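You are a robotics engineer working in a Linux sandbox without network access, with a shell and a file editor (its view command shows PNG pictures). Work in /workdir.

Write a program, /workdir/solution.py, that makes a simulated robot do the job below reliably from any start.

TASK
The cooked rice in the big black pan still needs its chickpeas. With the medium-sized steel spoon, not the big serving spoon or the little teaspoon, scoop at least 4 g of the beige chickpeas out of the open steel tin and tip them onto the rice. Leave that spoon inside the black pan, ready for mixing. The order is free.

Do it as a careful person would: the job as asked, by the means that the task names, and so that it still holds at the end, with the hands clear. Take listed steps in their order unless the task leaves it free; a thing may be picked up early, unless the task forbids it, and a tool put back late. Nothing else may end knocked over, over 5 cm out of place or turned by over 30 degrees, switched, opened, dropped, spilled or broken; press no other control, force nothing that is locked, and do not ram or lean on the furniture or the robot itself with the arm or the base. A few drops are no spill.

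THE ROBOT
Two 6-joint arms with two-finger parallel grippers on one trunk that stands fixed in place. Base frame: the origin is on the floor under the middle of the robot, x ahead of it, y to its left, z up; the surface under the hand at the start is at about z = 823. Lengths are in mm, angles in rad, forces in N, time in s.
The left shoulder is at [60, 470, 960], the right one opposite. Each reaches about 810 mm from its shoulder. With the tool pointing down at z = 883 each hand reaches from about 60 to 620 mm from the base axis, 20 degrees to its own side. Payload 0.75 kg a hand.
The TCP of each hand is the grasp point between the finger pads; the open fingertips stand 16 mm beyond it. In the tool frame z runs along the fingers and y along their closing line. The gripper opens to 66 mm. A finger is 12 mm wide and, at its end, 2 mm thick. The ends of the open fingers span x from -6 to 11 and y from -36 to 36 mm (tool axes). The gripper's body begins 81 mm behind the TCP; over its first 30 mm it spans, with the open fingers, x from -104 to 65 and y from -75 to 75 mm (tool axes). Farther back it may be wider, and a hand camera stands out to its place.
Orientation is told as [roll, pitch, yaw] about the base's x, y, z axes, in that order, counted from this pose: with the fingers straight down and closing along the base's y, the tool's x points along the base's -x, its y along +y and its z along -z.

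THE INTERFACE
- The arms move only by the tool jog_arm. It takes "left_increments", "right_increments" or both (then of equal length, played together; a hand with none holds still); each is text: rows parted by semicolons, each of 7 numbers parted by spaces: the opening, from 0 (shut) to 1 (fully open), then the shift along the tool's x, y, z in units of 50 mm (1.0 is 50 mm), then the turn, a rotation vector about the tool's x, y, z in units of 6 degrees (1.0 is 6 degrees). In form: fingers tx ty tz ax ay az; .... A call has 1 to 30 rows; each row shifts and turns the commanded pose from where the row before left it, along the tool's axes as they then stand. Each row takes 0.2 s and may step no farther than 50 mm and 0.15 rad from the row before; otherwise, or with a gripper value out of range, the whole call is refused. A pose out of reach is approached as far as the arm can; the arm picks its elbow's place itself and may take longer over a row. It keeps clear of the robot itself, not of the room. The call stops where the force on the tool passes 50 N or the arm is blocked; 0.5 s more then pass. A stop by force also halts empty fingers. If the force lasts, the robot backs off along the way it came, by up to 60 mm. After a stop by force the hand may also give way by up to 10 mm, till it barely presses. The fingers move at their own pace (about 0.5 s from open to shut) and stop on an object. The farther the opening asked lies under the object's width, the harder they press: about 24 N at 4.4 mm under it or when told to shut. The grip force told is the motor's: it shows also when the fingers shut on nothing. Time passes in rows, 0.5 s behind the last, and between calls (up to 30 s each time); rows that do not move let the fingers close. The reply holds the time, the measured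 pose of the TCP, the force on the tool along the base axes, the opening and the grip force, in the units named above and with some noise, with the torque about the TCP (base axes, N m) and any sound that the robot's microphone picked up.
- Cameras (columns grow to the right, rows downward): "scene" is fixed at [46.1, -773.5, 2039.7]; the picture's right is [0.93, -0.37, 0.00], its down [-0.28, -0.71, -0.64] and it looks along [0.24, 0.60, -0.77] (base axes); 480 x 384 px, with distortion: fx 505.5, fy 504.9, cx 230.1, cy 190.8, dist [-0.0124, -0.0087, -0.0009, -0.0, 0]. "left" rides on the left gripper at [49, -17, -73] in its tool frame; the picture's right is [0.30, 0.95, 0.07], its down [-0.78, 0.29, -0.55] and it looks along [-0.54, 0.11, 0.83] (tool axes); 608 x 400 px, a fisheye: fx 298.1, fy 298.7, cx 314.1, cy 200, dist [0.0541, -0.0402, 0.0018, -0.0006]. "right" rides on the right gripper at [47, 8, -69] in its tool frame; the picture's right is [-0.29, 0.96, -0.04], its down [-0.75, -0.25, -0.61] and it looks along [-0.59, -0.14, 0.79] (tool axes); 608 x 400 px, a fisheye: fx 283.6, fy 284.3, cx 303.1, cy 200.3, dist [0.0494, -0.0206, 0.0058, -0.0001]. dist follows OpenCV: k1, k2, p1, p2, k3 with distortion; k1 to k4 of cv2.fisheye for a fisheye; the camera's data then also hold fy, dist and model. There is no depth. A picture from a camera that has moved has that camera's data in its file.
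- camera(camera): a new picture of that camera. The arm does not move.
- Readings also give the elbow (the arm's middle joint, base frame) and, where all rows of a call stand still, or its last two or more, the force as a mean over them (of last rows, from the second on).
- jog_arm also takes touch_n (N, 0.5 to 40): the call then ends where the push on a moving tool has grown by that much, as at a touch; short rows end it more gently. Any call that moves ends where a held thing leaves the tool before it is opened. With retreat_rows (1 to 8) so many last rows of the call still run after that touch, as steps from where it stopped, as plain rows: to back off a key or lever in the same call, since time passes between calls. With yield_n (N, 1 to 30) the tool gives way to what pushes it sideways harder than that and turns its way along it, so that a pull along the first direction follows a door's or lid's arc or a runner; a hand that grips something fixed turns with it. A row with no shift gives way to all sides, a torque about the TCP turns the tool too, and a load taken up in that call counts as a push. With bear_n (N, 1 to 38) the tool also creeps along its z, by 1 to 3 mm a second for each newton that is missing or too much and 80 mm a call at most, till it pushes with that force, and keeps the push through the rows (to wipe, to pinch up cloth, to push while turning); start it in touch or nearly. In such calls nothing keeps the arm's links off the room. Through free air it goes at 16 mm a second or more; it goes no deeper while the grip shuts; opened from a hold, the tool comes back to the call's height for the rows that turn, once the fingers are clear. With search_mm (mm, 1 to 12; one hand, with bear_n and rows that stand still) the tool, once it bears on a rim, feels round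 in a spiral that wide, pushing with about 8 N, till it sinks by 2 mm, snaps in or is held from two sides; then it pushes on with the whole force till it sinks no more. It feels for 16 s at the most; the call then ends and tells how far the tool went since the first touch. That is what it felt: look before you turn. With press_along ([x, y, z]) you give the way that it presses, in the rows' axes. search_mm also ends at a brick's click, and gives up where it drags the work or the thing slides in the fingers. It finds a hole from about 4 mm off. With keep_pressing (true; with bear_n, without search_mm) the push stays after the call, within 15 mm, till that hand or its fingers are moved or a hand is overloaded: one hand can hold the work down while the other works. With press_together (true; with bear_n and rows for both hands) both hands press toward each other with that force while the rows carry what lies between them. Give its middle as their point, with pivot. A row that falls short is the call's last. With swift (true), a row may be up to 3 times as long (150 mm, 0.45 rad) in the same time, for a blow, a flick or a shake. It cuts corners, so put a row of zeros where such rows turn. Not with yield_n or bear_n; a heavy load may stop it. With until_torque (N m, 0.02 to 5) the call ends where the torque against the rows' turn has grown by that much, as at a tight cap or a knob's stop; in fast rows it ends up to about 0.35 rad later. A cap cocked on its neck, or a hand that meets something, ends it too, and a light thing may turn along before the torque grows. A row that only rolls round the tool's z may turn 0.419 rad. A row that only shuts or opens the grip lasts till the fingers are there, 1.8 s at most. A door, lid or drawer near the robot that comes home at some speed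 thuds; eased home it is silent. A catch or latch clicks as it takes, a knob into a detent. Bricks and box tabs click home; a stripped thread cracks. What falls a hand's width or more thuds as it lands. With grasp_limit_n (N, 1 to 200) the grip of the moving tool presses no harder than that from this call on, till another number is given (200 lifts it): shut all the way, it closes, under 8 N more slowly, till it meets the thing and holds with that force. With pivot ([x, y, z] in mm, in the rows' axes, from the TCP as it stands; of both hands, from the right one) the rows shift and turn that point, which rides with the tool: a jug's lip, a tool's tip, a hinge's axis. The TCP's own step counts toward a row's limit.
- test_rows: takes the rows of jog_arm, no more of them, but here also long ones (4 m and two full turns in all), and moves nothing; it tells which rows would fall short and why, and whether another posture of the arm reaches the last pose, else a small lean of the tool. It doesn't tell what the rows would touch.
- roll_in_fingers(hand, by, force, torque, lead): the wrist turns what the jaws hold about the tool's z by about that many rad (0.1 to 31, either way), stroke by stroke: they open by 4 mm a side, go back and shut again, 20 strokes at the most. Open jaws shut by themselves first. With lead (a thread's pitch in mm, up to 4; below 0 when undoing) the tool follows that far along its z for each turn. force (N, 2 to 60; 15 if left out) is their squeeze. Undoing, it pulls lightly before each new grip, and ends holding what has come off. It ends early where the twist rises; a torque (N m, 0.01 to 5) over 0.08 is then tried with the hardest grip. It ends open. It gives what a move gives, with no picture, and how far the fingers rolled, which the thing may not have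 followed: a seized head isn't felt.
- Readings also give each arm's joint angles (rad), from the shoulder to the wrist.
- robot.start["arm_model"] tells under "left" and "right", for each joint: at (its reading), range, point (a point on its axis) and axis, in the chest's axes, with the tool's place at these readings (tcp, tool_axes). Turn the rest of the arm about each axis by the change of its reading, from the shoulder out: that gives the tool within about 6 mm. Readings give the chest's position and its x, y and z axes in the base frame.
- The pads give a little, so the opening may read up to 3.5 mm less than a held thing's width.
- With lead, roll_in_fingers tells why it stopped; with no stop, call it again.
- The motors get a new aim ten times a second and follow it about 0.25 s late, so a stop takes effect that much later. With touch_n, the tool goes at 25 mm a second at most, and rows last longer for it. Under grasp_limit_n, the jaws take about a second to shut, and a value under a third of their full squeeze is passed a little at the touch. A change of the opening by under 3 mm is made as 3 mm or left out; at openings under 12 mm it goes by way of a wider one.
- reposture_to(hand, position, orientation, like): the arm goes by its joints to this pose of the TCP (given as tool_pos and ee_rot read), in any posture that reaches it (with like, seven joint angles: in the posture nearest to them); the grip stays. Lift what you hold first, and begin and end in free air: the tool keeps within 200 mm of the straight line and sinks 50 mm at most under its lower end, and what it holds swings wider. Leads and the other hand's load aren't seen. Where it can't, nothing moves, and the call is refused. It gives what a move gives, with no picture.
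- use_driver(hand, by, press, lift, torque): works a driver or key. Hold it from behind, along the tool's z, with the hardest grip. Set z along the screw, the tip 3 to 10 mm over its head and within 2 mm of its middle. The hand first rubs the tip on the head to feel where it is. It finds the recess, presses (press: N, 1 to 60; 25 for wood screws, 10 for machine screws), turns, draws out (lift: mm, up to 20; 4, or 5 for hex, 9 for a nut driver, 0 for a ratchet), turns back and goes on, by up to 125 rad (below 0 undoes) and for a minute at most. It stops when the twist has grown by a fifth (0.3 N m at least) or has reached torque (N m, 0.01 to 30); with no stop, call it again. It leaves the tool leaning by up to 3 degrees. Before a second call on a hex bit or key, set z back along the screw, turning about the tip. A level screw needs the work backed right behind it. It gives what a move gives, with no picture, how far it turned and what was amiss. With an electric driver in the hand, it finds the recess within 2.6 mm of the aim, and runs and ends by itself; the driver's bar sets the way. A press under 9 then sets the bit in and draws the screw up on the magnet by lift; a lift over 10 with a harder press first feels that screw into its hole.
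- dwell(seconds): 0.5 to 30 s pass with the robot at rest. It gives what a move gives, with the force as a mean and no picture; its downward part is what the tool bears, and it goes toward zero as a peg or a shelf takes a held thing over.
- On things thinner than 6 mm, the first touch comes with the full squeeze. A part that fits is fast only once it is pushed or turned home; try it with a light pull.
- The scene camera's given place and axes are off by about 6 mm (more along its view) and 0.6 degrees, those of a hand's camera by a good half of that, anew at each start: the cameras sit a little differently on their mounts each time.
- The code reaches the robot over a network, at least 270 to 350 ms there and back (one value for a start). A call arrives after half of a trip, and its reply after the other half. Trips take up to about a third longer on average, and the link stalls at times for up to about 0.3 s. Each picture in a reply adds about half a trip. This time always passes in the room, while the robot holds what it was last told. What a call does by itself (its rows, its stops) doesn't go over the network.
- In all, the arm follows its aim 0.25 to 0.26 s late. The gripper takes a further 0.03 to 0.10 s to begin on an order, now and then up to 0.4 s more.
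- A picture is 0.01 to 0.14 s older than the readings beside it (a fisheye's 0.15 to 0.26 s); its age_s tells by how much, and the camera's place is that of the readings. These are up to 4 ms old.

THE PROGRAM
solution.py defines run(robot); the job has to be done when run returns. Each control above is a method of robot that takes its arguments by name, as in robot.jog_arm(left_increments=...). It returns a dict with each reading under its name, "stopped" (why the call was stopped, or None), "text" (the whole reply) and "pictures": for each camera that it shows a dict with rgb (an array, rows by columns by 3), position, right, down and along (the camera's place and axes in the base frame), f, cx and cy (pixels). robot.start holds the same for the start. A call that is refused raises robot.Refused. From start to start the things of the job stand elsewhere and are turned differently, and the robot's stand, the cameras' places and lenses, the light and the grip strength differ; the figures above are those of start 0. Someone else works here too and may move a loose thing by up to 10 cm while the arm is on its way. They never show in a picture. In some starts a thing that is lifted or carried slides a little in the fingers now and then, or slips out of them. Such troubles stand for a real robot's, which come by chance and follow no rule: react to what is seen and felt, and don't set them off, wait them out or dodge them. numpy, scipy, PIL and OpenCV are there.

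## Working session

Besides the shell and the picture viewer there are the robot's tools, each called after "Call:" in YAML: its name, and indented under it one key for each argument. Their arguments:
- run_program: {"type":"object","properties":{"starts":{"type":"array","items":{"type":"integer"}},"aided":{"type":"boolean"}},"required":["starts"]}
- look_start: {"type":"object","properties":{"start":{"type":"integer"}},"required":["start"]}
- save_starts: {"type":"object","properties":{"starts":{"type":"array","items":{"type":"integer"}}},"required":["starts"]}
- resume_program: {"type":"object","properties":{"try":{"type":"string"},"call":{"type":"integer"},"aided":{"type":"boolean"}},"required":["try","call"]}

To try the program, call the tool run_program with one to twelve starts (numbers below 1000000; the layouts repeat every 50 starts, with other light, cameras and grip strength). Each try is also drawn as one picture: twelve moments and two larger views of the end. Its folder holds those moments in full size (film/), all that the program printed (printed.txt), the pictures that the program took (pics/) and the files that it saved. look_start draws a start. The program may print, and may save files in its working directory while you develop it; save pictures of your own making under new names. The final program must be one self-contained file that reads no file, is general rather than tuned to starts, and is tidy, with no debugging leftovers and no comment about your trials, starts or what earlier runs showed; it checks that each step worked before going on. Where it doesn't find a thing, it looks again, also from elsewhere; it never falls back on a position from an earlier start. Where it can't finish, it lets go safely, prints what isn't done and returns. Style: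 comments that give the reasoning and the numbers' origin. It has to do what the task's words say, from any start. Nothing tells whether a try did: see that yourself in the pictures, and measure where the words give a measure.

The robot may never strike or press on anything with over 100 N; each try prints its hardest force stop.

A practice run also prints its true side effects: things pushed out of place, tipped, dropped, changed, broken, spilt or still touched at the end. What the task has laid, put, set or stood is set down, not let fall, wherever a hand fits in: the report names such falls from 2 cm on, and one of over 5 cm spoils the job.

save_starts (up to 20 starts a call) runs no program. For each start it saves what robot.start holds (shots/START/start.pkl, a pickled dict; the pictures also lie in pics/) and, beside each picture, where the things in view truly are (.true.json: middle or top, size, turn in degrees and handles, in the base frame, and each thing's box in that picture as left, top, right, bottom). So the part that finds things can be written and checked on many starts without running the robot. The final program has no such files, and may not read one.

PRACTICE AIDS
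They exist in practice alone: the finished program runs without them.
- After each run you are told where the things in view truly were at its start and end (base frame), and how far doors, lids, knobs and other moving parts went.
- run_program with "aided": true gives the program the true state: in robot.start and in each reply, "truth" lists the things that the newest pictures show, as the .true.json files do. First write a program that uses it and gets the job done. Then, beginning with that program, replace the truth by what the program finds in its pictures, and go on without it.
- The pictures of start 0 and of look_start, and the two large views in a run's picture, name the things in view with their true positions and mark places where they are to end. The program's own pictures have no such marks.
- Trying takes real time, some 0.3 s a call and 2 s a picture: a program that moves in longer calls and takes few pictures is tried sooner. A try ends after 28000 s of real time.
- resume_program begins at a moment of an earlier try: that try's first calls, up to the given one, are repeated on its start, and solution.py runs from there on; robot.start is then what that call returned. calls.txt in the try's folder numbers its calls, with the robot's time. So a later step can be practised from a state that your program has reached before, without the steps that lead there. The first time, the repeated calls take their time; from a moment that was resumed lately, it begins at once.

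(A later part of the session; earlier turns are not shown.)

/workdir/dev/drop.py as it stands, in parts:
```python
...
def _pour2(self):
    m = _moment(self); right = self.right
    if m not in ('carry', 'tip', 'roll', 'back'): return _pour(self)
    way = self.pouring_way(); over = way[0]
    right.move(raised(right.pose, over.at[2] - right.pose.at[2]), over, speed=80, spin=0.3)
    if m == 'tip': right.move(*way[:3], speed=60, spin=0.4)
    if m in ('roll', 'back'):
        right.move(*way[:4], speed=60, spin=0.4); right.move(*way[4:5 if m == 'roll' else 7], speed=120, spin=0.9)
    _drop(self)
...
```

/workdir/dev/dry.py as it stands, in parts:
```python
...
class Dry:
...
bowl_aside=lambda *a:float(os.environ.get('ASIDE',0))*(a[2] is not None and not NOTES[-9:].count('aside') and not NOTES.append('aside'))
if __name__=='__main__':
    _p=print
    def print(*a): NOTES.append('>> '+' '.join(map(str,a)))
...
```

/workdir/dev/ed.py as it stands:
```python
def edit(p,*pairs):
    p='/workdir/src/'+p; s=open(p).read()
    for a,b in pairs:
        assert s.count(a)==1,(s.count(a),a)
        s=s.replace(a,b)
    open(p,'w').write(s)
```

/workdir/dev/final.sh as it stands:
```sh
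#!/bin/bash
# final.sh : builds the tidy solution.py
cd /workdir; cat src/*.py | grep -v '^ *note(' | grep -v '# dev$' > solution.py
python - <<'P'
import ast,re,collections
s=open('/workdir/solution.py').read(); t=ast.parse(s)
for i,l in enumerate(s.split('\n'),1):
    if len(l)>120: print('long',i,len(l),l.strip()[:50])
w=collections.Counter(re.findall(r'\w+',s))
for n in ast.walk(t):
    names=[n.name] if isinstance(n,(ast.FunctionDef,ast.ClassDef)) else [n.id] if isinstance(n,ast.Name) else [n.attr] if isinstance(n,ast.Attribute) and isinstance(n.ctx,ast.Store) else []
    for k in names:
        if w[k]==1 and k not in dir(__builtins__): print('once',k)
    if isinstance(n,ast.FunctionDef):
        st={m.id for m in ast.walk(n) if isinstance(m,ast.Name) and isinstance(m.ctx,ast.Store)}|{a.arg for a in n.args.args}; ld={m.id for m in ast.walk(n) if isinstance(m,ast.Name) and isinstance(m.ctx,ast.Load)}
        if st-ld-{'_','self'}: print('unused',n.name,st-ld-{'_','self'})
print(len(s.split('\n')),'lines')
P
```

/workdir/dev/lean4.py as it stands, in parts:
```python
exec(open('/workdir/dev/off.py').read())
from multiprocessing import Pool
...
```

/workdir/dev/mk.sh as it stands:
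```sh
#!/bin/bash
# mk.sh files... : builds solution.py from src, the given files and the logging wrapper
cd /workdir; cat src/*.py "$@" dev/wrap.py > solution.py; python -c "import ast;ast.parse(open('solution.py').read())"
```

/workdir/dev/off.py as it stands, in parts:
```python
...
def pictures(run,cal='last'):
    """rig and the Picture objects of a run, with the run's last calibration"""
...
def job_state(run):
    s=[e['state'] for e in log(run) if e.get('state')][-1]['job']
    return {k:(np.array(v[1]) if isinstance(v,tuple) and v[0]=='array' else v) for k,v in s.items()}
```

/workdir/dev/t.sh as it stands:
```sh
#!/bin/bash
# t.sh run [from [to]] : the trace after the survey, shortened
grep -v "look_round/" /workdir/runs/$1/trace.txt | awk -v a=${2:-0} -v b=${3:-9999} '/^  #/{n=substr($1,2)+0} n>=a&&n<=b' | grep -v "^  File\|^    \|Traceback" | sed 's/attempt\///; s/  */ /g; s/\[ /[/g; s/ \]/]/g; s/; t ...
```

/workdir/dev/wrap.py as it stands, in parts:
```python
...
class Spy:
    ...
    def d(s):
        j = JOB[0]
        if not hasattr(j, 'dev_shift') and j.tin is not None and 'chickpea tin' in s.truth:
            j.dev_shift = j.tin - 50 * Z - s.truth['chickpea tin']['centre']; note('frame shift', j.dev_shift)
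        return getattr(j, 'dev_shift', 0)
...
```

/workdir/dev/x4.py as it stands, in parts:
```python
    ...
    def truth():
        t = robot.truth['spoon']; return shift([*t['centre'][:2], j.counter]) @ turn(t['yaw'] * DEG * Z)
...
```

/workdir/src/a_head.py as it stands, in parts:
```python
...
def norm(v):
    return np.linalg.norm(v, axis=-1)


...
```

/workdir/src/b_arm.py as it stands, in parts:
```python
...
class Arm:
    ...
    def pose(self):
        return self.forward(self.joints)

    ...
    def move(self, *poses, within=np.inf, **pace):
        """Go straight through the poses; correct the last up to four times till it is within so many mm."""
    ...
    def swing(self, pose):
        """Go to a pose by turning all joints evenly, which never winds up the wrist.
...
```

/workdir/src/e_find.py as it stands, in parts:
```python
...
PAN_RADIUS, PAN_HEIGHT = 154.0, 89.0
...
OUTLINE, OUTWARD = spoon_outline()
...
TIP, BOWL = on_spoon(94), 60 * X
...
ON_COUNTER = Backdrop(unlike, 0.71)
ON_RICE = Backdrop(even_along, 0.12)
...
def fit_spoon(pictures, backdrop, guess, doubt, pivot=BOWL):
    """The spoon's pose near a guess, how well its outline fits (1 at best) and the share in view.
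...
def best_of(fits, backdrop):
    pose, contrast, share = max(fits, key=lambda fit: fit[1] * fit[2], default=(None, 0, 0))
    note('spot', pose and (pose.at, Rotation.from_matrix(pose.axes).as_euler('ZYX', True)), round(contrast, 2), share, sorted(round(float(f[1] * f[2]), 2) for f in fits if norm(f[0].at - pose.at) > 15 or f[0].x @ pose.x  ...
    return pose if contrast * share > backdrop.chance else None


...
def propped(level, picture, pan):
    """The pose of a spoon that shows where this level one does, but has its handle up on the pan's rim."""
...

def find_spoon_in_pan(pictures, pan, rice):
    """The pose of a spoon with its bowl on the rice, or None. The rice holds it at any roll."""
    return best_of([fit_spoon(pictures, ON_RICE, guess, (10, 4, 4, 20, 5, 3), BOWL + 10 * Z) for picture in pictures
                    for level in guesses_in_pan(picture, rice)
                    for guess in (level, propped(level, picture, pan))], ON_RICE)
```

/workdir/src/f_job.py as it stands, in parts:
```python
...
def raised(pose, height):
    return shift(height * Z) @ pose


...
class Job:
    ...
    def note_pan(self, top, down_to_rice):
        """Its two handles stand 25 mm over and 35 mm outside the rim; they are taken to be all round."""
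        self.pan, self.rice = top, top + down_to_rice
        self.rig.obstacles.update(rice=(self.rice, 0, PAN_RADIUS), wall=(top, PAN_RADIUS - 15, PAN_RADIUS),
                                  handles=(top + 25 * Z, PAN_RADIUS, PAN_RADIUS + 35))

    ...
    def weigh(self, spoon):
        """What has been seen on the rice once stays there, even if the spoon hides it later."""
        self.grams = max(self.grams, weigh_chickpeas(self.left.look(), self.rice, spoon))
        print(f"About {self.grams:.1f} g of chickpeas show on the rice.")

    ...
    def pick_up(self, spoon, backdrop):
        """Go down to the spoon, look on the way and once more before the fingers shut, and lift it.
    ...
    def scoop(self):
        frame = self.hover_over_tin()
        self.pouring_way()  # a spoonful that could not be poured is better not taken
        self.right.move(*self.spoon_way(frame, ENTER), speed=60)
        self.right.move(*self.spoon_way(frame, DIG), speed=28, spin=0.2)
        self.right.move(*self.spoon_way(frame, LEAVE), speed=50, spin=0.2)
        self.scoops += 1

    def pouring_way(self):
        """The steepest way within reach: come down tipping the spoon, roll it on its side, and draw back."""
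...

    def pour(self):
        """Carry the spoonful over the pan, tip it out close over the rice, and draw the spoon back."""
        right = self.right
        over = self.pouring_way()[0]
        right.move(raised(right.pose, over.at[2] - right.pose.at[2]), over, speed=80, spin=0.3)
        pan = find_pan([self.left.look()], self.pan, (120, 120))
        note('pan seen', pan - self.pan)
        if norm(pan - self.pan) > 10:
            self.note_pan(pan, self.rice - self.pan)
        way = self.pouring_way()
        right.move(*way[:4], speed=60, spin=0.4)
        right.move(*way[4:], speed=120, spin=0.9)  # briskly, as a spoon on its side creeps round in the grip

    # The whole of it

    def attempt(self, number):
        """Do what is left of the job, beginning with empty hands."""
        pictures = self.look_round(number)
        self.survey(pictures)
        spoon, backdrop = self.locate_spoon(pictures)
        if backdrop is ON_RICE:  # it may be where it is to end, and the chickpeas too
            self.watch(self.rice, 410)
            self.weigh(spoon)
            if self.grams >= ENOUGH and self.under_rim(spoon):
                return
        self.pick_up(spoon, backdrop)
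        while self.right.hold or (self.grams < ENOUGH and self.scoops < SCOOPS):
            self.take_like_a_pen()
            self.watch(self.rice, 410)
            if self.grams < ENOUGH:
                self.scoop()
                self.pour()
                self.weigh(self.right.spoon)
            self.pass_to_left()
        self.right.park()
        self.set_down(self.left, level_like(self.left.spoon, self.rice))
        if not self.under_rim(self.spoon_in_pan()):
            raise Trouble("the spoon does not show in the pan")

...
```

View /workdir/runs/054_start609/film.png

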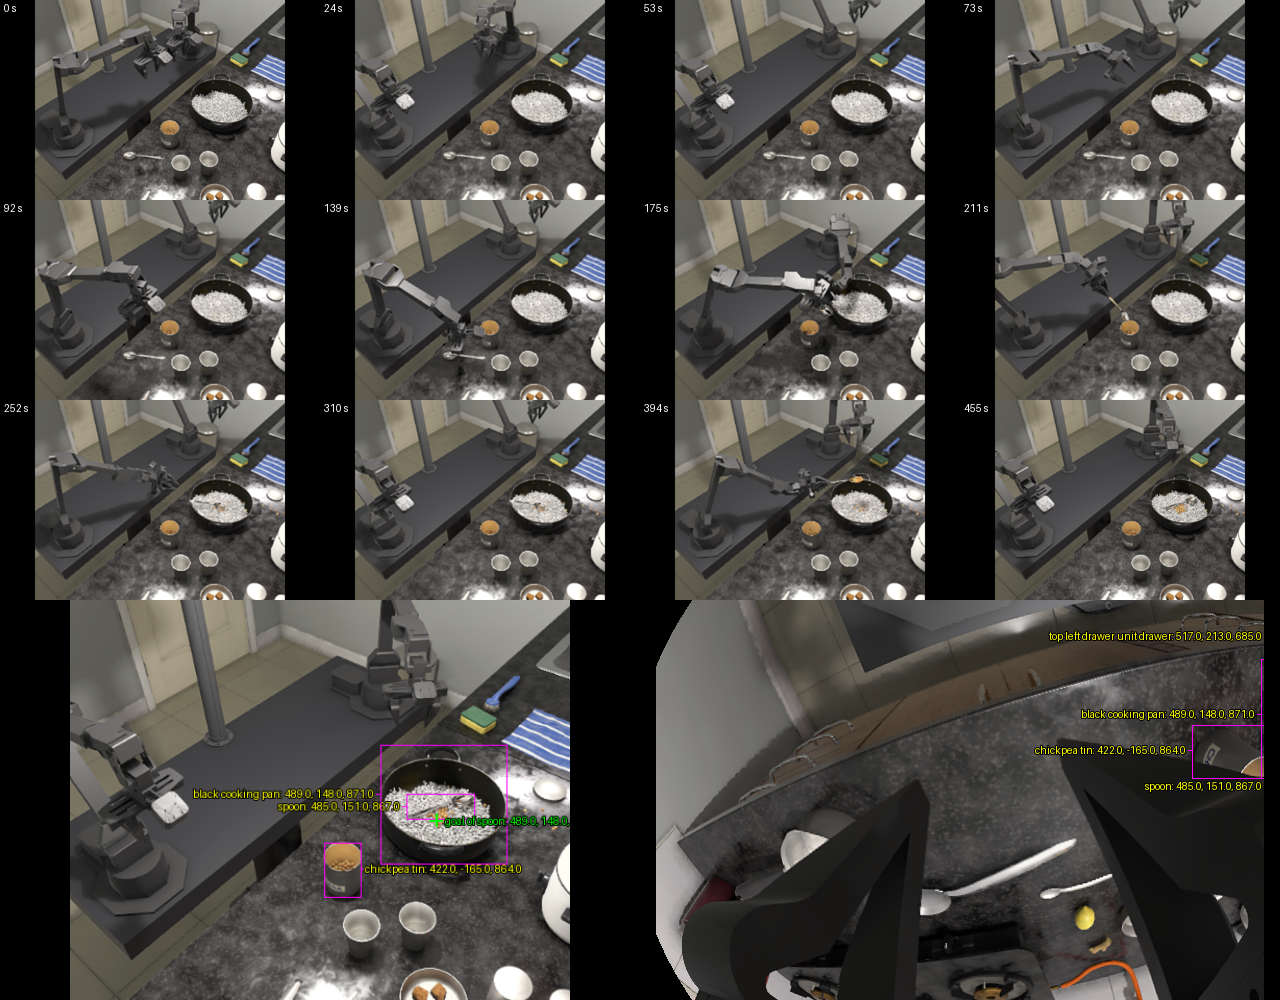

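```bash
cd /workdir && cp -r src old/src_v3 && python - <<'P'
exec(open('/workdir/dev/ed.py').read())
edit('e_find.py',('''    return best_of([fit_spoon(pictures, ON_RICE, guess, (10, 4, 4, 20, 5, 3), BOWL + 10 * Z) for picture in pictures
                    for level in guesses_in_pan(picture, rice)
                    for guess in (level, propped(level, picture, pan))], ON_RICE)
''','''    fits = [fit_spoon(pictures, ON_RICE, guess, (10, 4, 4, 20, 5, 3), BOWL + 10 * Z) for picture in pictures
            for level in guesses_in_pan(picture, rice) for guess in (level, propped(level, picture, pan))]

    def possible(points):
        """The foot of the pan's wall is an even strip too, but a spoon along it would stick through the wall."""
        return not np.any((points[:, 2] < pan[2] - 25) & (norm((points - pan)[:, :2]) > PAN_RADIUS))

    return best_of([fit for fit in fits if possible(fit[0] @ OUTLINE)], ON_RICE)
'''))
edit('f_job.py',('''        self.pick_up(spoon, backdrop)
        while''','''        self.pick_up(spoon, backdrop)
        empty = backdrop is ON_COUNTER  # a spoon that has slipped into the pan may have kept its load
        while'''),('''                self.scoop()
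                self.pour()
                self.weigh(self.right.spoon)
''','''                if empty:
                    self.scoop()
                self.pour()
                empty = True
                self.weigh(self.right.spoon)
'''))
P
cat dev/lean4.py; cat > dev/lean5.py <<'P'
exec(open('/workdir/dev/off.py').read())
from multiprocessing import Pool
def one(run):
    global note
    out=[]
    note=lambda *a: out.append(' '.join(map(str,a)))
    rig,Ps=pictures(run); J=job_state(run)
    Ps=[p for p in Ps if 'spoon_in_pan' in p.tag]
    for i in range(0,len(Ps)-2,3):
        s=find_spoon_in_pan(Ps[i:i+3],J['pan'],J['rice'])
        t=Ps[i+2].truth['spoon']
        out[-1]=f"{run} {out[-1]} found={s is not None} true {t['centre']}"
    return out
if __name__=='__main__':
    runs=[d.split('/')[-1] for r in sys.argv[1:] for d in sorted(glob.glob(f'/workdir/runs/{r}*'))]
    with Pool(4) as p:
        for o in p.imap(one,runs): print('\n'.join(o).replace('array',''))
P
nproc; time python dev/lean5.py 054
```

```text
exec(open('/workdir/dev/off.py').read())
from multiprocessing import Pool
cv2.setNumThreads(1)
N=[]
def note(*a): N.append(a)
if len(sys.argv)>1: exec(open(sys.argv[1]).read())
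def one(case):
    run,kind=case; rig,Ps=pictures(run); S=job_state(run)
    left=[p for p in Ps if p.arm.side=='left']; down=[p for p in Ps if p.tool.z[2]<-0.8 and 'look_round' in p.tag]
    if kind=="drop": use=[p for p in down[-9:]+left[-2:] if norm(p.pose.at-S["rice"])<420]
    if kind=="none": use=[p for p in down if p.n<56 and norm(p.pose.at-S["rice"])<420]
    if kind=="round": use=[p for p in down[-9:] if norm(p.pose.at-S["rice"])<420]
    if kind=='end': use=left[-1:]
    if kind=='none1': use=[p for p in left if 'look_round' in p.tag][7:8]
    find_spoon_in_pan(use,S['pan'],S['rice']); _,pose,fit,share,others=N[-1]
    t=use[-1].truth['spoon']; o=f'{run} {kind} {len(use)} fit {fit:.2f} share {share:.2f} others {others}'
    if pose and 'none' not in kind:
        sp=shift(pose[0])@attitude(*pose[1]); c,h=[sp.inverse@(np.array(v)+S['dev_shift']) for v in (t['centre'],t['handles'][0])]
        o+=f" c{c} h{h} ang{pose[1].round()} tilt {t['tilt']}"
    else: sp=shift(pose[0])@attitude(*pose[1]) if pose else Pose()
    P=use[-1]
    return o,draw(P,sp)[:230,90:470]
cases=[(f'053_start{n}','drop') for n in range(503,515)]+[('047_start133','round')]+[(f'053_start{n}',k) for n in (503,504,505,509) for k in ('none','none1')]+[(f'048_start{n}','end') for n in (57,58,59)]
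if os.environ.get("FROM"): cases=[cases[0]]*0+cases[int(os.environ["FROM"]):]
R=Pool(os.cpu_count()).map(one,cases,1)
for o,_ in R:
    if "none" not in o: print(o.replace("_start"," ").replace(" share 1.00",""))
print("none",[o.split("fit ")[1][:4] for o,_ in R if "none" in o])
pickle.dump(R,open("/tmp/R.pkl","wb")); sheet([r[1] for r in R[-12:]],4,1)
2
054_start603 spot (([428.4,  55.2, 881.6]), ([-126.7,   18.3,   30.4])) 0.25 1.0 [0.1, 0.14] found=True true [418.0, 50.0, 886.0]
054_start603 spot (([430.9,  54.9, 877.8]), ([-128.5,   15. ,   30.7])) 0.26 1.0 [0.08, 0.12] found=True true [418.0, 50.0, 885.0]
054_start603 spot (([429.4,  57.7, 880.9]), ([-127.4,   17.8,   28.5])) 0.23 1.0 [0.1, 0.14] found=True true [418.0, 49.0, 883.0]
054_start603 spot (([429.5,  57. , 879.1]), ([-130. ,   14.2,   28.8])) 0.21 1.0 [0.1, 0.12] found=True true [419.0, 48.0, 880.0]
054_start603 spot (([427.4,  51.6, 880. ]), ([-128.9,   11.1,   43.6])) 0.16 0.94119084 [0.11, 0.15] found=True true [419.0, 48.0, 879.0]
054_start603 spot (([425. ,  56.7, 882.2]), ([-129.1,   13. ,   31.3])) 0.18 0.9705882 [0.13, 0.16] found=True true [419.0, 48.0, 878.0]
054_start603 spot (([429.3,  58.1, 875.4]), ([-133.3,   10.1,   16.4])) 0.15 1.0 [0.08, 0.11] found=True true [419.0, 48.0, 877.0]
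054_start604 spot (([355.9, 228.6, 883.6]), ([40.4, 33.8, -7.4])) 0.26 0.7794118 [0.03, 0.04] found=True true [351.0, 233.0, 893.0]
054_start604 spot (([427.3, 351.7, 850.9]), ([34. ,  1.7, -1.1])) 0.42 1.0 [0.24, 0.25] found=True true [422.0, 356.0, 861.0]
054_start605 spot (([479.8, 198. , 879.8]), ([-12.1,  22.6,  16.3])) 0.15 1.0 [0.01, 0.03] found=True true [471.0, 198.0, 885.0]
054_start605 spot (([477.5, 201.1, 881.6]), ([-11.6,  23.9,  21.1])) 0.21 1.0 [0.02, 0.02] found=True true [471.0, 198.0, 884.0]
054_start605 spot (([571.1, 247.1, 850.6]), ([63.5,  0.7,  5.6])) 0.42 1.0 [0.17, 0.17] found=True true [565.0, 250.0, 860.0]
054_start606 spot (([364.5, 113.7, 911.2]), ([ 56.7,  47.7, -12.7])) 0.28 0.7941176 [0.0, 0.01] found=True true [366.0, 118.0, 912.0]
054_start606 spot (([445.3, 254.8, 871.2]), ([53.5,  2.4,  3.9])) 0.37 1.0 [0.19, 0.2] found=True true [445.0, 253.0, 875.0]
054_start607 spot (([420.3, 232.1, 853.2]), ([51.3, -1. , -1.7])) 0.21 1.0 [0.14, 0.14] found=True true [421.0, 236.0, 860.0]
054_start608 spot (([362.3,  22.6, 874.2]), ([-40.9,  16.5,  -3.3])) 0.07 1.0 [0.04, 0.05] found=False true [79.0, 265.0, 11.0]
054_start608 spot (([361.8,  30. , 876.2]), ([-44.5,  15.9,  -1.2])) 0.07 1.0 [0.03, 0.03] found=False true [79.0, 265.0, 11.0]
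054_start608 spot (([365.2,  19.7, 873. ]), ([-39.2,  13. ,  -5. ])) 0.07 1.0 [0.04, 0.06] found=False true [79.0, 265.0, 11.0]
054_start608 spot (([361.3,  19.3, 873.7]), ([-40.1,  15.7,  -3.6])) 0.07 1.0 [0.03, 0.04] found=False true [79.0, 265.0, 11.0]
054_start608 spot (([365.8,  18.2, 876.8]), ([-38.7,  15.7,  -3.9])) 0.06 1.0 [-0.0, 0.03] found=False true [79.0, 265.0, 11.0]
054_start608 spot (([366.1,  17.9, 872.3]), ([-39.7,  12. ,  -1.1])) 0.07 1.0 [0.0, 0.02] found=False true [79.0, 265.0, 11.0]
054_start608 spot (([357.3,  27.5, 877.5]), ([-46. ,  18. ,  -1.3])) 0.09 1.0 [0.01, 0.03] found=False true [79.0, 265.0, 11.0]
054_start609 spot (([453.4,  92.9, 878.3]), ([39.3, 17.9,  2.6])) 0.3 1.0 [-0.01, 0.05] found=True true [446.0, 95.0, 885.0]
054_start609 spot (([494.3, 151.6, 861.5]), ([59.1, -0.1,  5.2])) 0.26 1.0 [0.16, 0.18] found=True true [485.0, 151.0, 867.0]
054_start610 spot (([350.5, 115.1, 880.2]), ([ 63.1,  22.1, -12.8])) 0.36 1.0 [0.26, 0.34] found=True true [351.0, 118.0, 890.0]
054_start610 spot (([413.7, 199.7, 854.8]), ([65.2,  1.7,  5.1])) 0.33 1.0 [0.13, 0.14] found=True true [418.0, 198.0, 864.0]
054_start611 spot (([306.4,  42.6, 888.8]), ([ 4.3, 41.4, -6.8])) 0.41 1.0 [0.04, 0.25] found=True true [306.0, 46.0, 893.0]
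054_start611 spot (([428. , 133.2, 855.3]), ([10. ,  0.1, 16.3])) 0.27 1.0 [0.2, 0.2] found=True true [425.0, 133.0, 862.0]
054_start613 spot (([352.2, 109.6, 903.1]), ([ 25.2,  47.1, -24.3])) 0.17 0.8711225 [0.07, 0.08] found=True true [357.0, 106.0, 901.0]
054_start613 spot (([466.8, 215.6, 853.4]), ([28.2,  1.4, 15.7])) 0.29 1.0 [0.14, 0.15] found=True true [471.0, 214.0, 857.0]
real	2m29.837s
user	4m31.960s
sys	0m6.209s
```

```bash
cd /workdir && dev/mk.sh dev/drop.py && echo ok
```

```text
ok
```

Call:
run_program:
  starts: [609,604,659]
  aided: true

```text
start 609: the program ran to its end; ended at 596 s after 243 calls; force stops 0; side effects: none; picture: runs/055_start609/film.png
truly, at the start (base frame, mm): spoon middle [383.0, -312.0, 823.0], turned -141.0 degrees; chickpea tin middle [414.0, -167.0, 864.0], turned -5.0 degrees; black cooking pan middle [489.0, 148.0, 871.0], turned 96.0 degrees; steel tumbler middle [561.0, -273.0, 860.0], turned -58.0 degrees
truly, at the end (base frame, mm): spoon middle [490.0, 149.0, 866.0], turned 69.0 degrees; chickpea tin middle [415.0, -165.0, 864.0], turned -4.0 degrees; black cooking pan middle [489.0, 148.0, 871.0], turned 96.0 degrees; top left drawer unit drawer middle [517.0, 213.0, 685.0], slid to 0.0 (shut 0.0, open 475.0)
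truly, parts that move: rice cooker heat dial turns from 210 (shut) to 0 (open) degrees: 210 at the start, 210 to 210 on the way, 210 at the end; top left drawer unit drawer slides from 0 (shut) to 475 (open) mm: 0 at the start, 0 to 0 on the way, 0 at the end; large burner knob turns from 0 (shut) to 180 (open) degrees: 0 at the start, 0 to 0 on the way, 0 at the end; left pot cupboard door turns from 0 (shut) to 108 (open) degrees: 0 at the start, 0 to 0 on the way, 0 at the end; blender speed dial turns from 0 (shut) to 120 (open) degrees: 0 at the start, 0 to 0 on the way, 0 at the end; second left drawer unit drawer slides from 0 (shut) to 475 (open) mm: 0 at the start, 0 to 0 on the way, 0 at the end
Trouble: injected drop at tip.
About 2.7 g of chickpeas show on the rice.
Trouble: a move of the right arm is out of reach.
About 16.4 g of chickpeas show on the rice.
The spoon lies in the pan.

start 604: the program ran to its end; ended at 434 s after 166 calls; force stops 0; side effects: none; picture: runs/055_start604/film.png
truly, at the start (base frame, mm): spoon middle [328.0, -164.0, 821.0], turned 165.0 degrees; chickpea tin middle [348.0, 62.0, 862.0], turned 93.0 degrees; black cooking pan middle [421.0, 354.0, 869.0], turned -1.0 degrees; tea pan middle [333.0, -653.0, 862.0], turned -93.0 degrees; steel rice spoon middle [491.0, -369.0, 824.0], turned -80.0 degrees; large burner knob middle [616.0, -494.0, 858.0], turned to 0.0 degrees (shut 0.0, open 180.0); steel tumbler middle [576.0, 33.0, 858.0], turned -145.0 degrees
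truly, at the end (base frame, mm): spoon middle [424.0, 358.0, 861.0], turned 37.0 degrees; chickpea tin middle [350.0, 63.0, 862.0], turned 93.0 degrees; black cooking pan middle [421.0, 354.0, 869.0], turned -1.0 degrees; tea pan middle [333.0, -653.0, 862.0], turned -93.0 degrees; steel rice spoon middle [491.0, -369.0, 824.0], turned -80.0 degrees
truly, parts that move: large burner knob turns from 0 (shut) to 180 (open) degrees: 0 at the start, 0 to 0 on the way, 0 at the end; left pot cupboard door turns from 0 (shut) to 108 (open) degrees: 0 at the start, 0 to 0 on the way, 0 at the end; top left drawer unit drawer slides from 0 (shut) to 475 (open) mm: 0 at the start, 0 to 0 on the way, 0 at the end; rice cooker heat dial turns from 210 (shut) to 0 (open) degrees: 210 at the start, 210 to 210 on the way, 210 at the end; second left drawer unit drawer slides from 0 (shut) to 475 (open) mm: 0 at the start, 0 to 0 on the way, 0 at the end
Trouble: injected drop at tip.
About 4.2 g of chickpeas show on the rice.
About 10.5 g of chickpeas show on the rice.
The spoon lies in the pan.

start 659: the program ran to its end; ended at 586 s after 245 calls; force stops 0; side effects: none; picture: runs/055_start659/film.png
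truly, at the start (base frame, mm): spoon middle [383.0, -312.0, 823.0], turned -141.0 degrees; chickpea tin middle [414.0, -167.0, 864.0], turned -5.0 degrees; black cooking pan middle [489.0, 148.0, 871.0], turned 96.0 degrees; steel tumbler middle [561.0, -273.0, 860.0], turned -58.0 degrees; steel tumbler middle [638.0, -184.0, 860.0], turned -128.0 degrees
truly, at the end (base frame, mm): spoon middle [488.0, 146.0, 866.0], turned 64.0 degrees; chickpea tin middle [414.0, -166.0, 864.0], turned -5.0 degrees; black cooking pan middle [489.0, 148.0, 871.0], turned 96.0 degrees; top left drawer unit drawer middle [517.0, 213.0, 685.0], slid to 0.0 (shut 0.0, open 475.0)
truly, parts that move: rice cooker heat dial turns from 210 (shut) to 0 (open) degrees: 210 at the start, 210 to 210 on the way, 210 at the end; top left drawer unit drawer slides from 0 (shut) to 475 (open) mm: 0 at the start, 0 to 0 on the way, 0 at the end; large burner knob turns from 0 (shut) to 180 (open) degrees: 0 at the start, 0 to 0 on the way, 0 at the end; left pot cupboard door turns from 0 (shut) to 108 (open) degrees: 0 at the start, 0 to 0 on the way, 0 at the end; blender speed dial turns from 0 (shut) to 120 (open) degrees: 0 at the start, 0 to 0 on the way, 0 at the end; second left drawer unit drawer slides from 0 (shut) to 475 (open) mm: 0 at the start, 0 to 0 on the way, 0 at the end
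Trouble: injected drop at tip.
About 1.5 g of chickpeas show on the rice.
Trouble: a move of the right arm is out of reach.
About 12.1 g of chickpeas show on the rice.
The spoon lies in the pan.
```

```bash
cd /workdir && dev/t.sh 055_start609 134 160 | cut -c1-170; echo; dev/t.sh 055_start659 134 160 | cut -c1-170
```

```text
 #134 t332 L pick_up/swing p[492.8 152.6 1013.5] err[0.3 -0.3 0.] op66.0/66.0 F[-25 13 -9]
 #135 t335 L pick_up/move p[481.7 129.8 936.1] err[-0. 0.8 -1.8] op40.0/66.0 F[6 -3 8] | c[-18. -1.5 59.6] h[-44.7 -0.7 59.8] y44 t17
 #136 cam left pick_up/look
close [2.3 -0.4 0.] [-0. 0. 0.4] 0.41
 #137 t338 L pick_up/move p[477.4 114.2 889.8] err[0.6 -1.1 -0.1] op28.0/66.0 F[6 -3 7] | c[-18.9 -4.1 10.7] h[-45.6 -3.4 10.8] y44 t17
 #138 cam left pick_up/look
close [-3.6 1.1 0.] [0. -0. -0.1] 0.43
 #139 t340 L pick_up/move p[474.7 112.5 892.1] err[1.1 -1.2 1.] op28.0/66.0 F[23 -14 -2] | c[-15.2 -3.7 12.] h[-41.6 -3.3 13.1] y44 t17
 #140 t341 L pick_up/move p[472.9 113.7 891.6] err[-0.6 -0. 0.5] op28.0/66.0 F[23 -14 -2] | c[-14.9 -1.5 11.6] h[-41.3 -1. 12.8] y44 t17
 #141 cam left pick_up/look
close [1.5 -0.2 0.] [0. 0. -0.2] 0.39
 #142 t343 L pick_up/shut_on_spoon/grip p[471.9 114.1 891.4] op4.4/66.0 F[23 -15 -1] | c[-14.5 -0.5 11.4] h[-41.2 0.2 11.7] y44 t17
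 #143 t346 L pick_up/move p[492.4 154. 1013.2] err[1.3 1.4 -0.7] op4.4/66.0 F[-26 14 -10] | c[-14. -0.3 12.] h[-40.6 0.1 12.1] y45 t17
meeting [0. 0. 0.] [70. 35. -0.] 23
 #144 t349 L take_like_a_pen/offer/swing p[508.2 176.2 987.7] err[1.5 0.5 -0.9] op4.4/66.0 F[23 -9 1] | c[-15.4 -0.5 11.8] h[-40.5 0.5 12.5] y72 t35
 #145 t355 R _take2/take_over/swing p[456.1 36.5 1056.4] err[0.6 -1.2 1.1] op4.4/44.0 F[-12 -12 0]
 #146 t358 R _take2/take_over/move p[478.8 106.3 1019.6] err[-0.6 1.2 -0.1] op4.4/44.0 F[-15 -17 -2] | c[5.8 3.4 66.1] h[6.4 -0.1 39.7] y72 t35
 #147 t359 R take_over/shut_on_spoon/grip p[478.1 107.3 1019.2] op4.0/1.6 F[-10 -10 1] | c[6.2 3.4 65.] h[6.3 -0.5 39.3] y72 t35
 #148 t360 L take_over/let_go/grip p[507.4 176.4 988.3] op44.0/1.6 F[7 -3 -5] | c[-14.2 -0.2 11.8] h[-40.2 -0.1 11.8] y72 t35
 #149 t363 L take_over/let_go/move p[509. 224.9 1051.2] err[-1. 1.2 -1.5] op44.0/1.6 F[-3 0 -9] | c[-14.9 1.1 90.6] h[-41.6 1.3 91.2] y72 t35
 #150 t366 L watch/swing p[372.5 242.4 1149.] err[0.4 0.4 -1.4] op66.0/1.6 F[16 -10 10]
way [486.5 133.7 863.] -12 (0, 30, 56)
>> Trouble: a move of the right arm is out of reach.
 #151 t367 L free_hands/let_go/grip p[372. 242.3 1148.9] op66.0/1.6 F[13 -8 8]
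 #152 t370 L free_hands/let_go/move p[362.2 250.1 1226.5] err[1.2 -0.1 -1.3] op66.0/1.6 F[-15 11 -21]
 #153 t373 L free_hands/park/swing p[231.8 470.5 1120.1] err[1.8 0.5 0.1] op66.0/1.6 F[9 0 10]
 #154 t376 R free_hands/move p[478. 108.9 1105.4] err[-0.1 1.5 -0.6] op66.0/1.6 F[-20 -22 -10] | c[4.3 3.7 64.9] h[6.6 -0.1 39.] y75 t35
rest (35, 0) 150 0
 #155 t381 R free_hands/set_down/swing p[421.3 -108.5 1129.] err[0.7 1.1 -2.] op66.0/1.6 F[9 13 2] | c[2.7 2.2 65.5] h[4.6 -1.8 40.1] y25 t46
 #156 t386 R free_hands/set_down/swing p[284. -325.1 928.9] err[1.6 0.3 -0.2] op66.0/1.6 F[6 10 -5] | c[2.1 2. 63.7] h[3.8 -2. 37.8] y14 t35
 #157 t388 R free_hands/set_down/move p[335.9 -314.3 901.7] err[2.1 3.2 -1.5] op66.0/1.6 F[-4 -3 8] | c[1.1 2.5 63.6] h[3.7 -1.2 37.4] y15 t35
 #158 t390 R free_hands/set_down/move p[345.5 -313.8 899.5] err[1.2 2. 2.7] op66.0/1.6 F[-6 -6 7] | c[0.4 3. 63.8] h[3. -1.1 37.8] y15 t34
 #159 t391 R set_down/let_go/grip p[345.3 -313.9 898.8] op66.0/27.6 F[-5 -4 0] | c[0.9 8.8 63.5] h[3.4 8. 37.9] y15 t29
 #160 t393 R set_down/let_go/move p[274.8 -324.7 933.] err[0.4 0.3 -0.9] op66.0/27.6 F[6 5 -3]

 #134 t325 L pick_up/move p[452.7 97.7 892.7] err[1.1 -0.1 -1.9] op28.1/65.9 F[-18 14 0] | c[-15.4 -3.3 7.7] h[-41.8 -2.5 7.5] y39 t20
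 #135 t326 L pick_up/move p[450.1 95.4 893.2] err[-1.4 -2.4 -1.3] op28.1/65.9 F[22 -15 -1] | c[-11.9 -3.5 7.2] h[-38.3 -2.6 7.2] y39 t20
 #136 t328 L pick_up/move p[452.1 99.7 894.4] err[0.6 1.9 -0.1] op28.1/65.9 F[-4 2 -10] | c[-15.5 -1.9 10.] h[-41.9 -1.3 10.] y39 t20
 #137 cam left pick_up/look
close [-1.8 0. 0.] [0. 0. 0.1] 0.53
 #138 t330 L pick_up/move p[452.6 95.5 898.3] err[2.5 -1.3 3.2] op28.1/65.9 F[10 -7 -5] | c[-12.2 -6. 12.1] h[-38.6 -5.3 11.8] y39 t20
 #139 t331 L pick_up/move p[448.3 95.3 897.1] err[-1.8 -1.5 2.] op28.1/65.9 F[18 -13 -3] | c[-9.2 -2.9 10.5] h[-35.6 -2. 10.7] y39 t20
 #140 t332 L pick_up/move p[448.5 97.5 894.3] err[-1.6 0.7 -0.9] op28.1/65.9 F[21 -14 -1] | c[-11.6 -1.1 8.6] h[-38. -0.3 8.5] y39 t20
 #141 t333 L pick_up/move p[449.1 97.6 894.2] err[-1.1 0.8 -1.] op28.1/65.9 F[-1 1 -7] | c[-12.1 -1.4 8.6] h[-38.5 -0.8 8.5] y39 t20
 #142 t335 L pick_up/move p[450.5 94.7 897.9] err[0.3 -2.1 2.7] op28.1/65.9 F[2 -2 -6] | c[-10.2 -5. 11.2] h[-36.6 -4. 11.2] y39 t20
 #143 cam left pick_up/look
close [-3.1 -0.2 0.] [-0. 0. -0.2] 0.48
 #144 t336 L pick_up/shut_on_spoon/grip p[450.8 94.5 897.9] op4.8/65.9 F[3 -2 -1] | c[-9.9 -1.2 11.8] h[-36.3 -0.2 11.9] y41 t21
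 #145 t340 L pick_up/move p[469.9 142.3 1015.6] err[1.1 0.3 0.] op4.8/65.9 F[-5 2 -10] | c[-9.2 -0.7 11.4] h[-35.4 1.4 11.5] y42 t21
meeting [0. 0. 0.] [70. 35. -0.] 17
 #146 t342 L take_like_a_pen/offer/swing p[507.9 175.8 988.] err[1.3 0.1 0.4] op4.8/65.9 F[22 -9 2] | c[-10.1 0.2 11.] h[-36.6 1.6 11.3] y74 t36
 #147 t348 R _take2/take_over/swing p[455.1 36.3 1055.6] err[-0.4 -0.6 0.9] op4.8/44.0 F[-12 -13 -1]
 #148 t351 R _take2/take_over/move p[477.5 103.9 1017.6] err[-2.3 -1.1 -0.8] op4.8/44.0 F[-16 -17 -2] | c[6.9 1.6 71.8] h[7.8 -2.5 46.4] y74 t36
 #149 t352 R _take2/take_over/move p[478.7 105.6 1019.3] err[-1.1 0.5 0.9] op4.8/44.0 F[-17 -18 -2] | c[6.4 4.1 70.8] h[7.3 0. 45.4] y74 t36
 #150 t353 R take_over/shut_on_spoon/grip p[480.1 105.6 1017.5] op4.8/1.9 F[-16 -18 0] | c[5.2 0.8 70.3] h[6.6 -2.7 44.] y74 t35
 #151 t354 L take_over/let_go/grip p[508.5 176.7 988.8] op43.7/1.9 F[24 -8 2] | c[-9.4 0.4 11.5] h[-35.9 1.6 12.] y74 t35
 #152 t357 L take_over/let_go/move p[511.2 224.8 1053.6] err[0.7 0.8 0.3] op43.7/1.9 F[-3 -1 -9] | c[-10.3 -0.2 92.2] h[-36.8 0.8 92.6] y74 t35
 #153 t360 L watch/swing p[372.4 241.6 1149.7] err[0.3 -0.3 0.2] op65.9/1.9 F[13 -9 8]
way [486.5 133.7 862.] -12 (0, 30, 56)
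>> Trouble: a move of the right arm is out of reach.
 #154 t361 L free_hands/let_go/grip p[372.4 241.6 1149.7] op65.9/1.9 F[14 -10 9]
 #155 t364 L free_hands/let_go/move p[361. 249.2 1229.1] err[-0.4 -0.4 0.6] op65.9/1.9 F[-15 12 -22]
 #156 t367 L free_hands/park/swing p[230.2 467.4 1121.3] err[0.2 -2.6 1.3] op65.9/1.9 F[10 -2 10]
 #157 t370 R free_hands/move p[475.1 107.8 1105.9] err[-3.7 1. -1.1] op65.9/1.9 F[-20 -22 -9] | c[6.8 0.1 70.1] h[8. -3.4 43.9] y74 t35
rest (35, 0) 150 0
 #158 t375 R free_hands/set_down/swing p[419. -112.2 1133.1] err[-1.4 -3.1 -0.1] op65.9/1.9 F[10 13 4] | c[4.4 1.8 71.4] h[5.3 -1.4 45.4] y23 t45
 #159 t379 R free_hands/set_down/swing p[282.4 -325.3 931.1] err[-0.7 -1.2 0.8] op65.9/1.9 F[4 12 -6] | c[4.2 0.6 69.] h[6.1 -2.5 43.6] y11 t34
 #160 t382 R free_hands/set_down/move p[334.1 -317.8 904.9] err[-0.3 -1.5 0.5] op65.9/1.9 F[-8 -5 3] | c[4. 1.2 68.8] h[5.7 -2.6 42.9] y12 t35
```

```bash
cd /workdir && python - <<'P'
exec(open('/workdir/dev/ed.py').read())
edit('f_job.py',('''    def pour(self):
        """Carry the spoonful over the pan, tip it out close over the rice, and draw the spoon back."""
        right = self.right
''','''    def carry(self):
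        """Bring the spoonful level over the pan, and see whether that has been moved."""
        right = self.right
'''),('''            self.note_pan(pan, self.rice - self.pan)
        way = self.pouring_way()
        right.move(*way[:4], speed=60, spin=0.4)
        right.move(*way[4:], speed=120, spin=0.9)  # briskly, as a spoon on its side creeps round in the grip
''','''            self.note_pan(pan, self.rice - self.pan)

    def pour(self):
        """Tip the spoon out close over the rice, draw it back and see how much lies there."""
        way = self.pouring_way()
        self.right.move(*way[:4], speed=60, spin=0.4)
        self.right.move(*way[4:], speed=120, spin=0.9)  # briskly, as a spoon on its side creeps round in the grip
        self.weigh(self.right.spoon)
'''),('''        empty = backdrop is ON_COUNTER  # a spoon that has slipped into the pan may have kept its load
''','''        loaded = backdrop is ON_RICE  # a spoon that has slipped into the pan may have kept its chickpeas
'''),('''                if empty:
                    self.scoop()
                self.pour()
                empty = True
                self.weigh(self.right.spoon)
''','''                if loaded:
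                    self.right.swing(self.pouring_way()[0])
                else:
                    self.scoop()
                    self.carry()
                self.pour()
                loaded = False
'''))
s=open('dev/drop.py').read()
s=s.replace('''    way = self.pouring_way(); over = way[0]
    right.move(raised(right.pose, over.at[2] - right.pose.at[2]), over, speed=80, spin=0.3)
''','''    way = self.pouring_way()
''')
open('dev/drop.py','w').write(s)
P
dev/mk.sh dev/drop.py && echo ok
```

```text
ok
```

Call:
run_program:
  starts: [609,654]
  aided: true

```text
start 609: the program ran to its end; ended at 497 s after 204 calls; force stops 0; side effects: none; picture: runs/056_start609/film.png
truly, at the start (base frame, mm): spoon middle [383.0, -312.0, 823.0], turned -141.0 degrees; chickpea tin middle [414.0, -167.0, 864.0], turned -5.0 degrees; black cooking pan middle [489.0, 148.0, 871.0], turned 96.0 degrees; steel tumbler middle [561.0, -273.0, 860.0], turned -58.0 degrees
truly, at the end (base frame, mm): spoon middle [491.0, 151.0, 867.0], turned 67.0 degrees; chickpea tin middle [414.0, -167.0, 864.0], turned -5.0 degrees; black cooking pan middle [489.0, 148.0, 871.0], turned 96.0 degrees; top left drawer unit drawer middle [517.0, 213.0, 685.0], slid to 0.0 (shut 0.0, open 475.0)
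truly, parts that move: rice cooker heat dial turns from 210 (shut) to 0 (open) degrees: 210 at the start, 210 to 210 on the way, 210 at the end; top left drawer unit drawer slides from 0 (shut) to 475 (open) mm: 0 at the start, 0 to 0 on the way, 0 at the end; large burner knob turns from 0 (shut) to 180 (open) degrees: 0 at the start, 0 to 0 on the way, 0 at the end; left pot cupboard door turns from 0 (shut) to 108 (open) degrees: 0 at the start, 0 to 0 on the way, 0 at the end; blender speed dial turns from 0 (shut) to 120 (open) degrees: 0 at the start, 0 to 0 on the way, 0 at the end; second left drawer unit drawer slides from 0 (shut) to 475 (open) mm: 0 at the start, 0 to 0 on the way, 0 at the end
Trouble: the spoon is no longer where it was.
Trouble: injected drop at tip.
About 4.7 g of chickpeas show on the rice.
About 9.0 g of chickpeas show on the rice.
The spoon lies in the pan.

start 654: the program ran to its end; ended at 423 s after 164 calls; force stops 0; side effects: none; picture: runs/056_start654/film.png
truly, at the start (base frame, mm): spoon middle [328.0, -164.0, 821.0], turned 165.0 degrees; chickpea tin middle [348.0, 62.0, 862.0], turned 93.0 degrees; black cooking pan middle [421.0, 354.0, 869.0], turned -1.0 degrees; tea pan middle [333.0, -653.0, 862.0], turned -93.0 degrees; steel rice spoon middle [491.0, -369.0, 824.0], turned -80.0 degrees; steel tumbler middle [576.0, 33.0, 858.0], turned -145.0 degrees; large burner knob middle [616.0, -494.0, 858.0], turned to 0.0 degrees (shut 0.0, open 180.0)
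truly, at the end (base frame, mm): spoon middle [423.0, 356.0, 859.0], turned 37.0 degrees; chickpea tin middle [348.0, 62.0, 862.0], turned 94.0 degrees; black cooking pan middle [421.0, 354.0, 869.0], turned -1.0 degrees; tea pan middle [333.0, -653.0, 862.0], turned -93.0 degrees; steel rice spoon middle [491.0, -369.0, 824.0], turned -80.0 degrees
truly, parts that move: large burner knob turns from 0 (shut) to 180 (open) degrees: 0 at the start, 0 to 0 on the way, 0 at the end; left pot cupboard door turns from 0 (shut) to 108 (open) degrees: 0 at the start, 0 to 0 on the way, 0 at the end; top left drawer unit drawer slides from 0 (shut) to 475 (open) mm: 0 at the start, 0 to 0 on the way, 0 at the end; rice cooker heat dial turns from 210 (shut) to 0 (open) degrees: 210 at the start, 210 to 210 on the way, 210 at the end; second left drawer unit drawer slides from 0 (shut) to 475 (open) mm: 0 at the start, 0 to 0 on the way, 0 at the end
Trouble: injected drop at tip.
About 0.9 g of chickpeas show on the rice.
About 7.9 g of chickpeas show on the rice.
The spoon lies in the pan.
```

```bash
cd /workdir && dev/final.sh && cp solution.py old/final_v2.py && grep -n "note(\|truth\|# dev\|open(\|pickle" solution.py; cat src/d_calib.py; sed -n '/    def attempt/,$p' solution.py
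```

```text
once run
once __matmul__
1208 lines


# -------------------------------------------------------------- calibration

# Hand poses for looking round: x, y, z, then azimuth, lean from straight down and roll in degrees.
# They keep the hands 150 mm or more over the counter. The slanted ones turn every wrist joint widely
# while the counter and the wall stay in view of both hands; the others cover what the arms can reach.
SLANTED_VIEWS = {
    "left": [(250, 280, 1090, -20, 60, -60), (440, 60, 1070, -70, 80, -60), (280, 50, 1100, -90, 70, -60),
             (240, 20, 1120, -50, 10, -120), (410, -10, 1140, -50, 50, -30), (350, -40, 1060, -20, 60, 150)],
    "right": [(350, -360, 1110, 0, 40, -30), (340, -300, 1065, 10, 60, -60), (320, -340, 1095, 50, 60, 120),
              (330, -150, 1060, -20, 30, 30), (300, -30, 1050, 20, 50, 30), (310, 0, 1130, 20, 50, 30),
              (240, -70, 1090, 50, 10, -30), (270, -80, 1130, -20, 10, -30)]}
PLAN_VIEWS = {
    "left": [(300, 80, 1110), (420, 170, 1110), (400, 300, 1130), (260, 260, 1140)],
    "right": [(250, -130, 1130), (400, -160, 1120), (420, -340, 1130), (240, -270, 1130), (250, -400, 1130)]}
# Expected size of each of an arm's errors, in the order of Arm.set_errors. The wrist joints carry
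# most of the stated 2 to 6 degrees; the camera's figures are stated, too.
EXPECTED_ERROR = np.r_[np.array([1, 0.4, 0.4, 3, 3, 3]) * DEG, [3] * 3, [0.3 * DEG] * 3, [2] * 3, [0.25 * DEG] * 2]


def view_pose(x, y, z, azimuth=0, lean=0, roll=0):
    return shift([x, y, z]) @ turn(azimuth * DEG * Z) @ turn(-lean * DEG * Y) @ DOWN @ turn(roll * DEG * Z)


def match_spots(pictures):
    """Spots seen in two pictures: the two pictures' numbers (n, 2) and the rays to them (n, 2, 3)."""
    sift = cv2.SIFT_create(1500, 3, 0.02, 10, 1.6, True)
    # The gamma brings out the speckles of the dark counter.
    found = [sift.detectAndCompute((255 * (p.gray / 255) ** 0.6).astype(np.uint8), None) for p in pictures]
    numbers, rays = [], []
    for i, j in itertools.combinations(range(len(pictures)), 2):
        pixels = np.array([(found[i][0][best.queryIdx].pt, found[j][0][best.trainIdx].pt)
                           for best, second in cv2.BFMatcher().knnMatch(found[i][1], found[j][1], k=2)
                           if best.distance < 0.7 * second.distance]).reshape(-1, 2, 2)
        pixels = pixels[norm(pixels[:, 0] - pixels[:, 1]) > 5]  # what keeps its place is on the fingers
        numbers += [(i, j)] * len(pixels)
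        rays += list(zip(pictures[i].rays(pixels[:, 0]), pictures[j].rays(pixels[:, 1])))
    return np.array(numbers), np.array(rays)


def calibrate(arms, pictures):
    """Set the arms' errors so that the two rays to each matched spot meet; tells whether they do."""
    numbers, rays = match_spots(pictures)
    pair = numbers @ [len(pictures), 1]

    def misses(unknowns, used):
        """By how many pixels each pair of rays misses lying in one plane."""
        for arm, errors in zip(arms, unknowns.reshape(2, -1) * EXPECTED_ERROR):
            arm.set_errors(errors)
        poses = [picture.place() for picture in pictures]
        places = np.array([pose.at for pose in poses])[numbers[used]]
        both = np.einsum("nkij,nkj->nki", np.array([pose.axes for pose in poses])[numbers[used]], rays[used])
        normals = np.cross(np.diff(places, axis=1), both)
        return (normals[:, 0] * both[:, 1]).sum(axis=1) / norm(norm(normals)) * pictures[0].focal[0]

    def residuals(unknowns, used, scale):
        miss = misses(unknowns, used) / scale
        return np.r_[np.sign(miss) * np.sqrt(np.log1p(miss**2)), unknowns]  # Cauchy loss, then the priors

    unknowns = np.zeros(2 * len(EXPECTED_ERROR))
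    # 6 degrees are 30 px; from there the gate narrows down to the noise of the spots.
    for gate, scale in ((30, 4), (8, 1.5), (2, 0.4)):
        used = np.abs(misses(unknowns, slice(None))) < gate
        used &= np.bincount(pair, used)[pair] >= 8  # fewer spots in a pair of pictures fit by chance
        fit = optimize.least_squares(residuals, unknowns, args=(used, scale), max_nfev=10)
        unknowns = fit.x
    # A sound fit leaves a quarter of a pixel, and has plenty of spots that tie one arm to the other.
    sides = np.array([picture.arm.side for picture in pictures])[numbers[used]]
    return np.median(np.abs(misses(unknowns, used))) < 0.5 and np.sum(sides[:, 0] != sides[:, 1]) >= 80
    def attempt(self, number):
        """Do what is left of the job, beginning with empty hands."""
        pictures = self.look_round(number)
        self.survey(pictures)
        spoon, backdrop = self.locate_spoon(pictures)
        if backdrop is ON_RICE:  # it may be where it is to end, and the chickpeas too
            self.watch(self.rice, 410)
            self.weigh(spoon)
            if self.grams >= ENOUGH and self.under_rim(spoon):
                return
        self.pick_up(spoon, backdrop)
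        loaded = backdrop is ON_RICE  # a spoon that has slipped into the pan may have kept its chickpeas
        while self.right.hold or (self.grams < ENOUGH and self.scoops < SCOOPS):
            self.take_like_a_pen()
            self.watch(self.rice, 410)
            if self.grams < ENOUGH:
                if loaded:
                    self.right.swing(self.pouring_way()[0])
                else:
                    self.scoop()
                    self.carry()
                self.pour()
                loaded = False
            self.pass_to_left()
        self.right.park()
        self.set_down(self.left, level_like(self.left.spoon, self.rice))
        if not self.under_rim(self.spoon_in_pan()):
            raise Trouble("the spoon does not show in the pan")

    def free_hands(self):
        """After trouble: the empty hands back out, then the spoon is laid down, and both arms wait aside."""
        for arm in sorted(self.arms, key=lambda arm: arm.hold is not None):
            if arm.hold:
                clear = raised(arm.pose, max(0, self.counter + 290 - arm.pose.at[2]))  # the tip comes out of the tin
                if arm.plan([clear], arm.joints) is not None:
                    arm.move(clear, speed=80)
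                self.set_down(arm, self.free_place if arm is self.right else shift(self.rice))
            else:
                self.let_go(arm, max(arm.width, 28))
            arm.park()


def run(robot):
    """After any trouble, the hands are freed, and the job goes on from what a new look round shows."""
    job = Job(robot)
    laid = False
    for number in range(ATTEMPTS + 1):
        try:
            if number:
                job.free_hands()
            if number < ATTEMPTS:
                job.attempt(number)
                laid = True
                break
        except (Trouble, robot.Refused) as trouble:
            print(f"Trouble: {trouble}.")
    if job.grams < 4:
        print("Not done: 4 g of chickpeas have not been seen on the rice.")
    print("The spoon lies in the pan." if laid else "Not done: the spoon has not been seen lying in the pan.")
```

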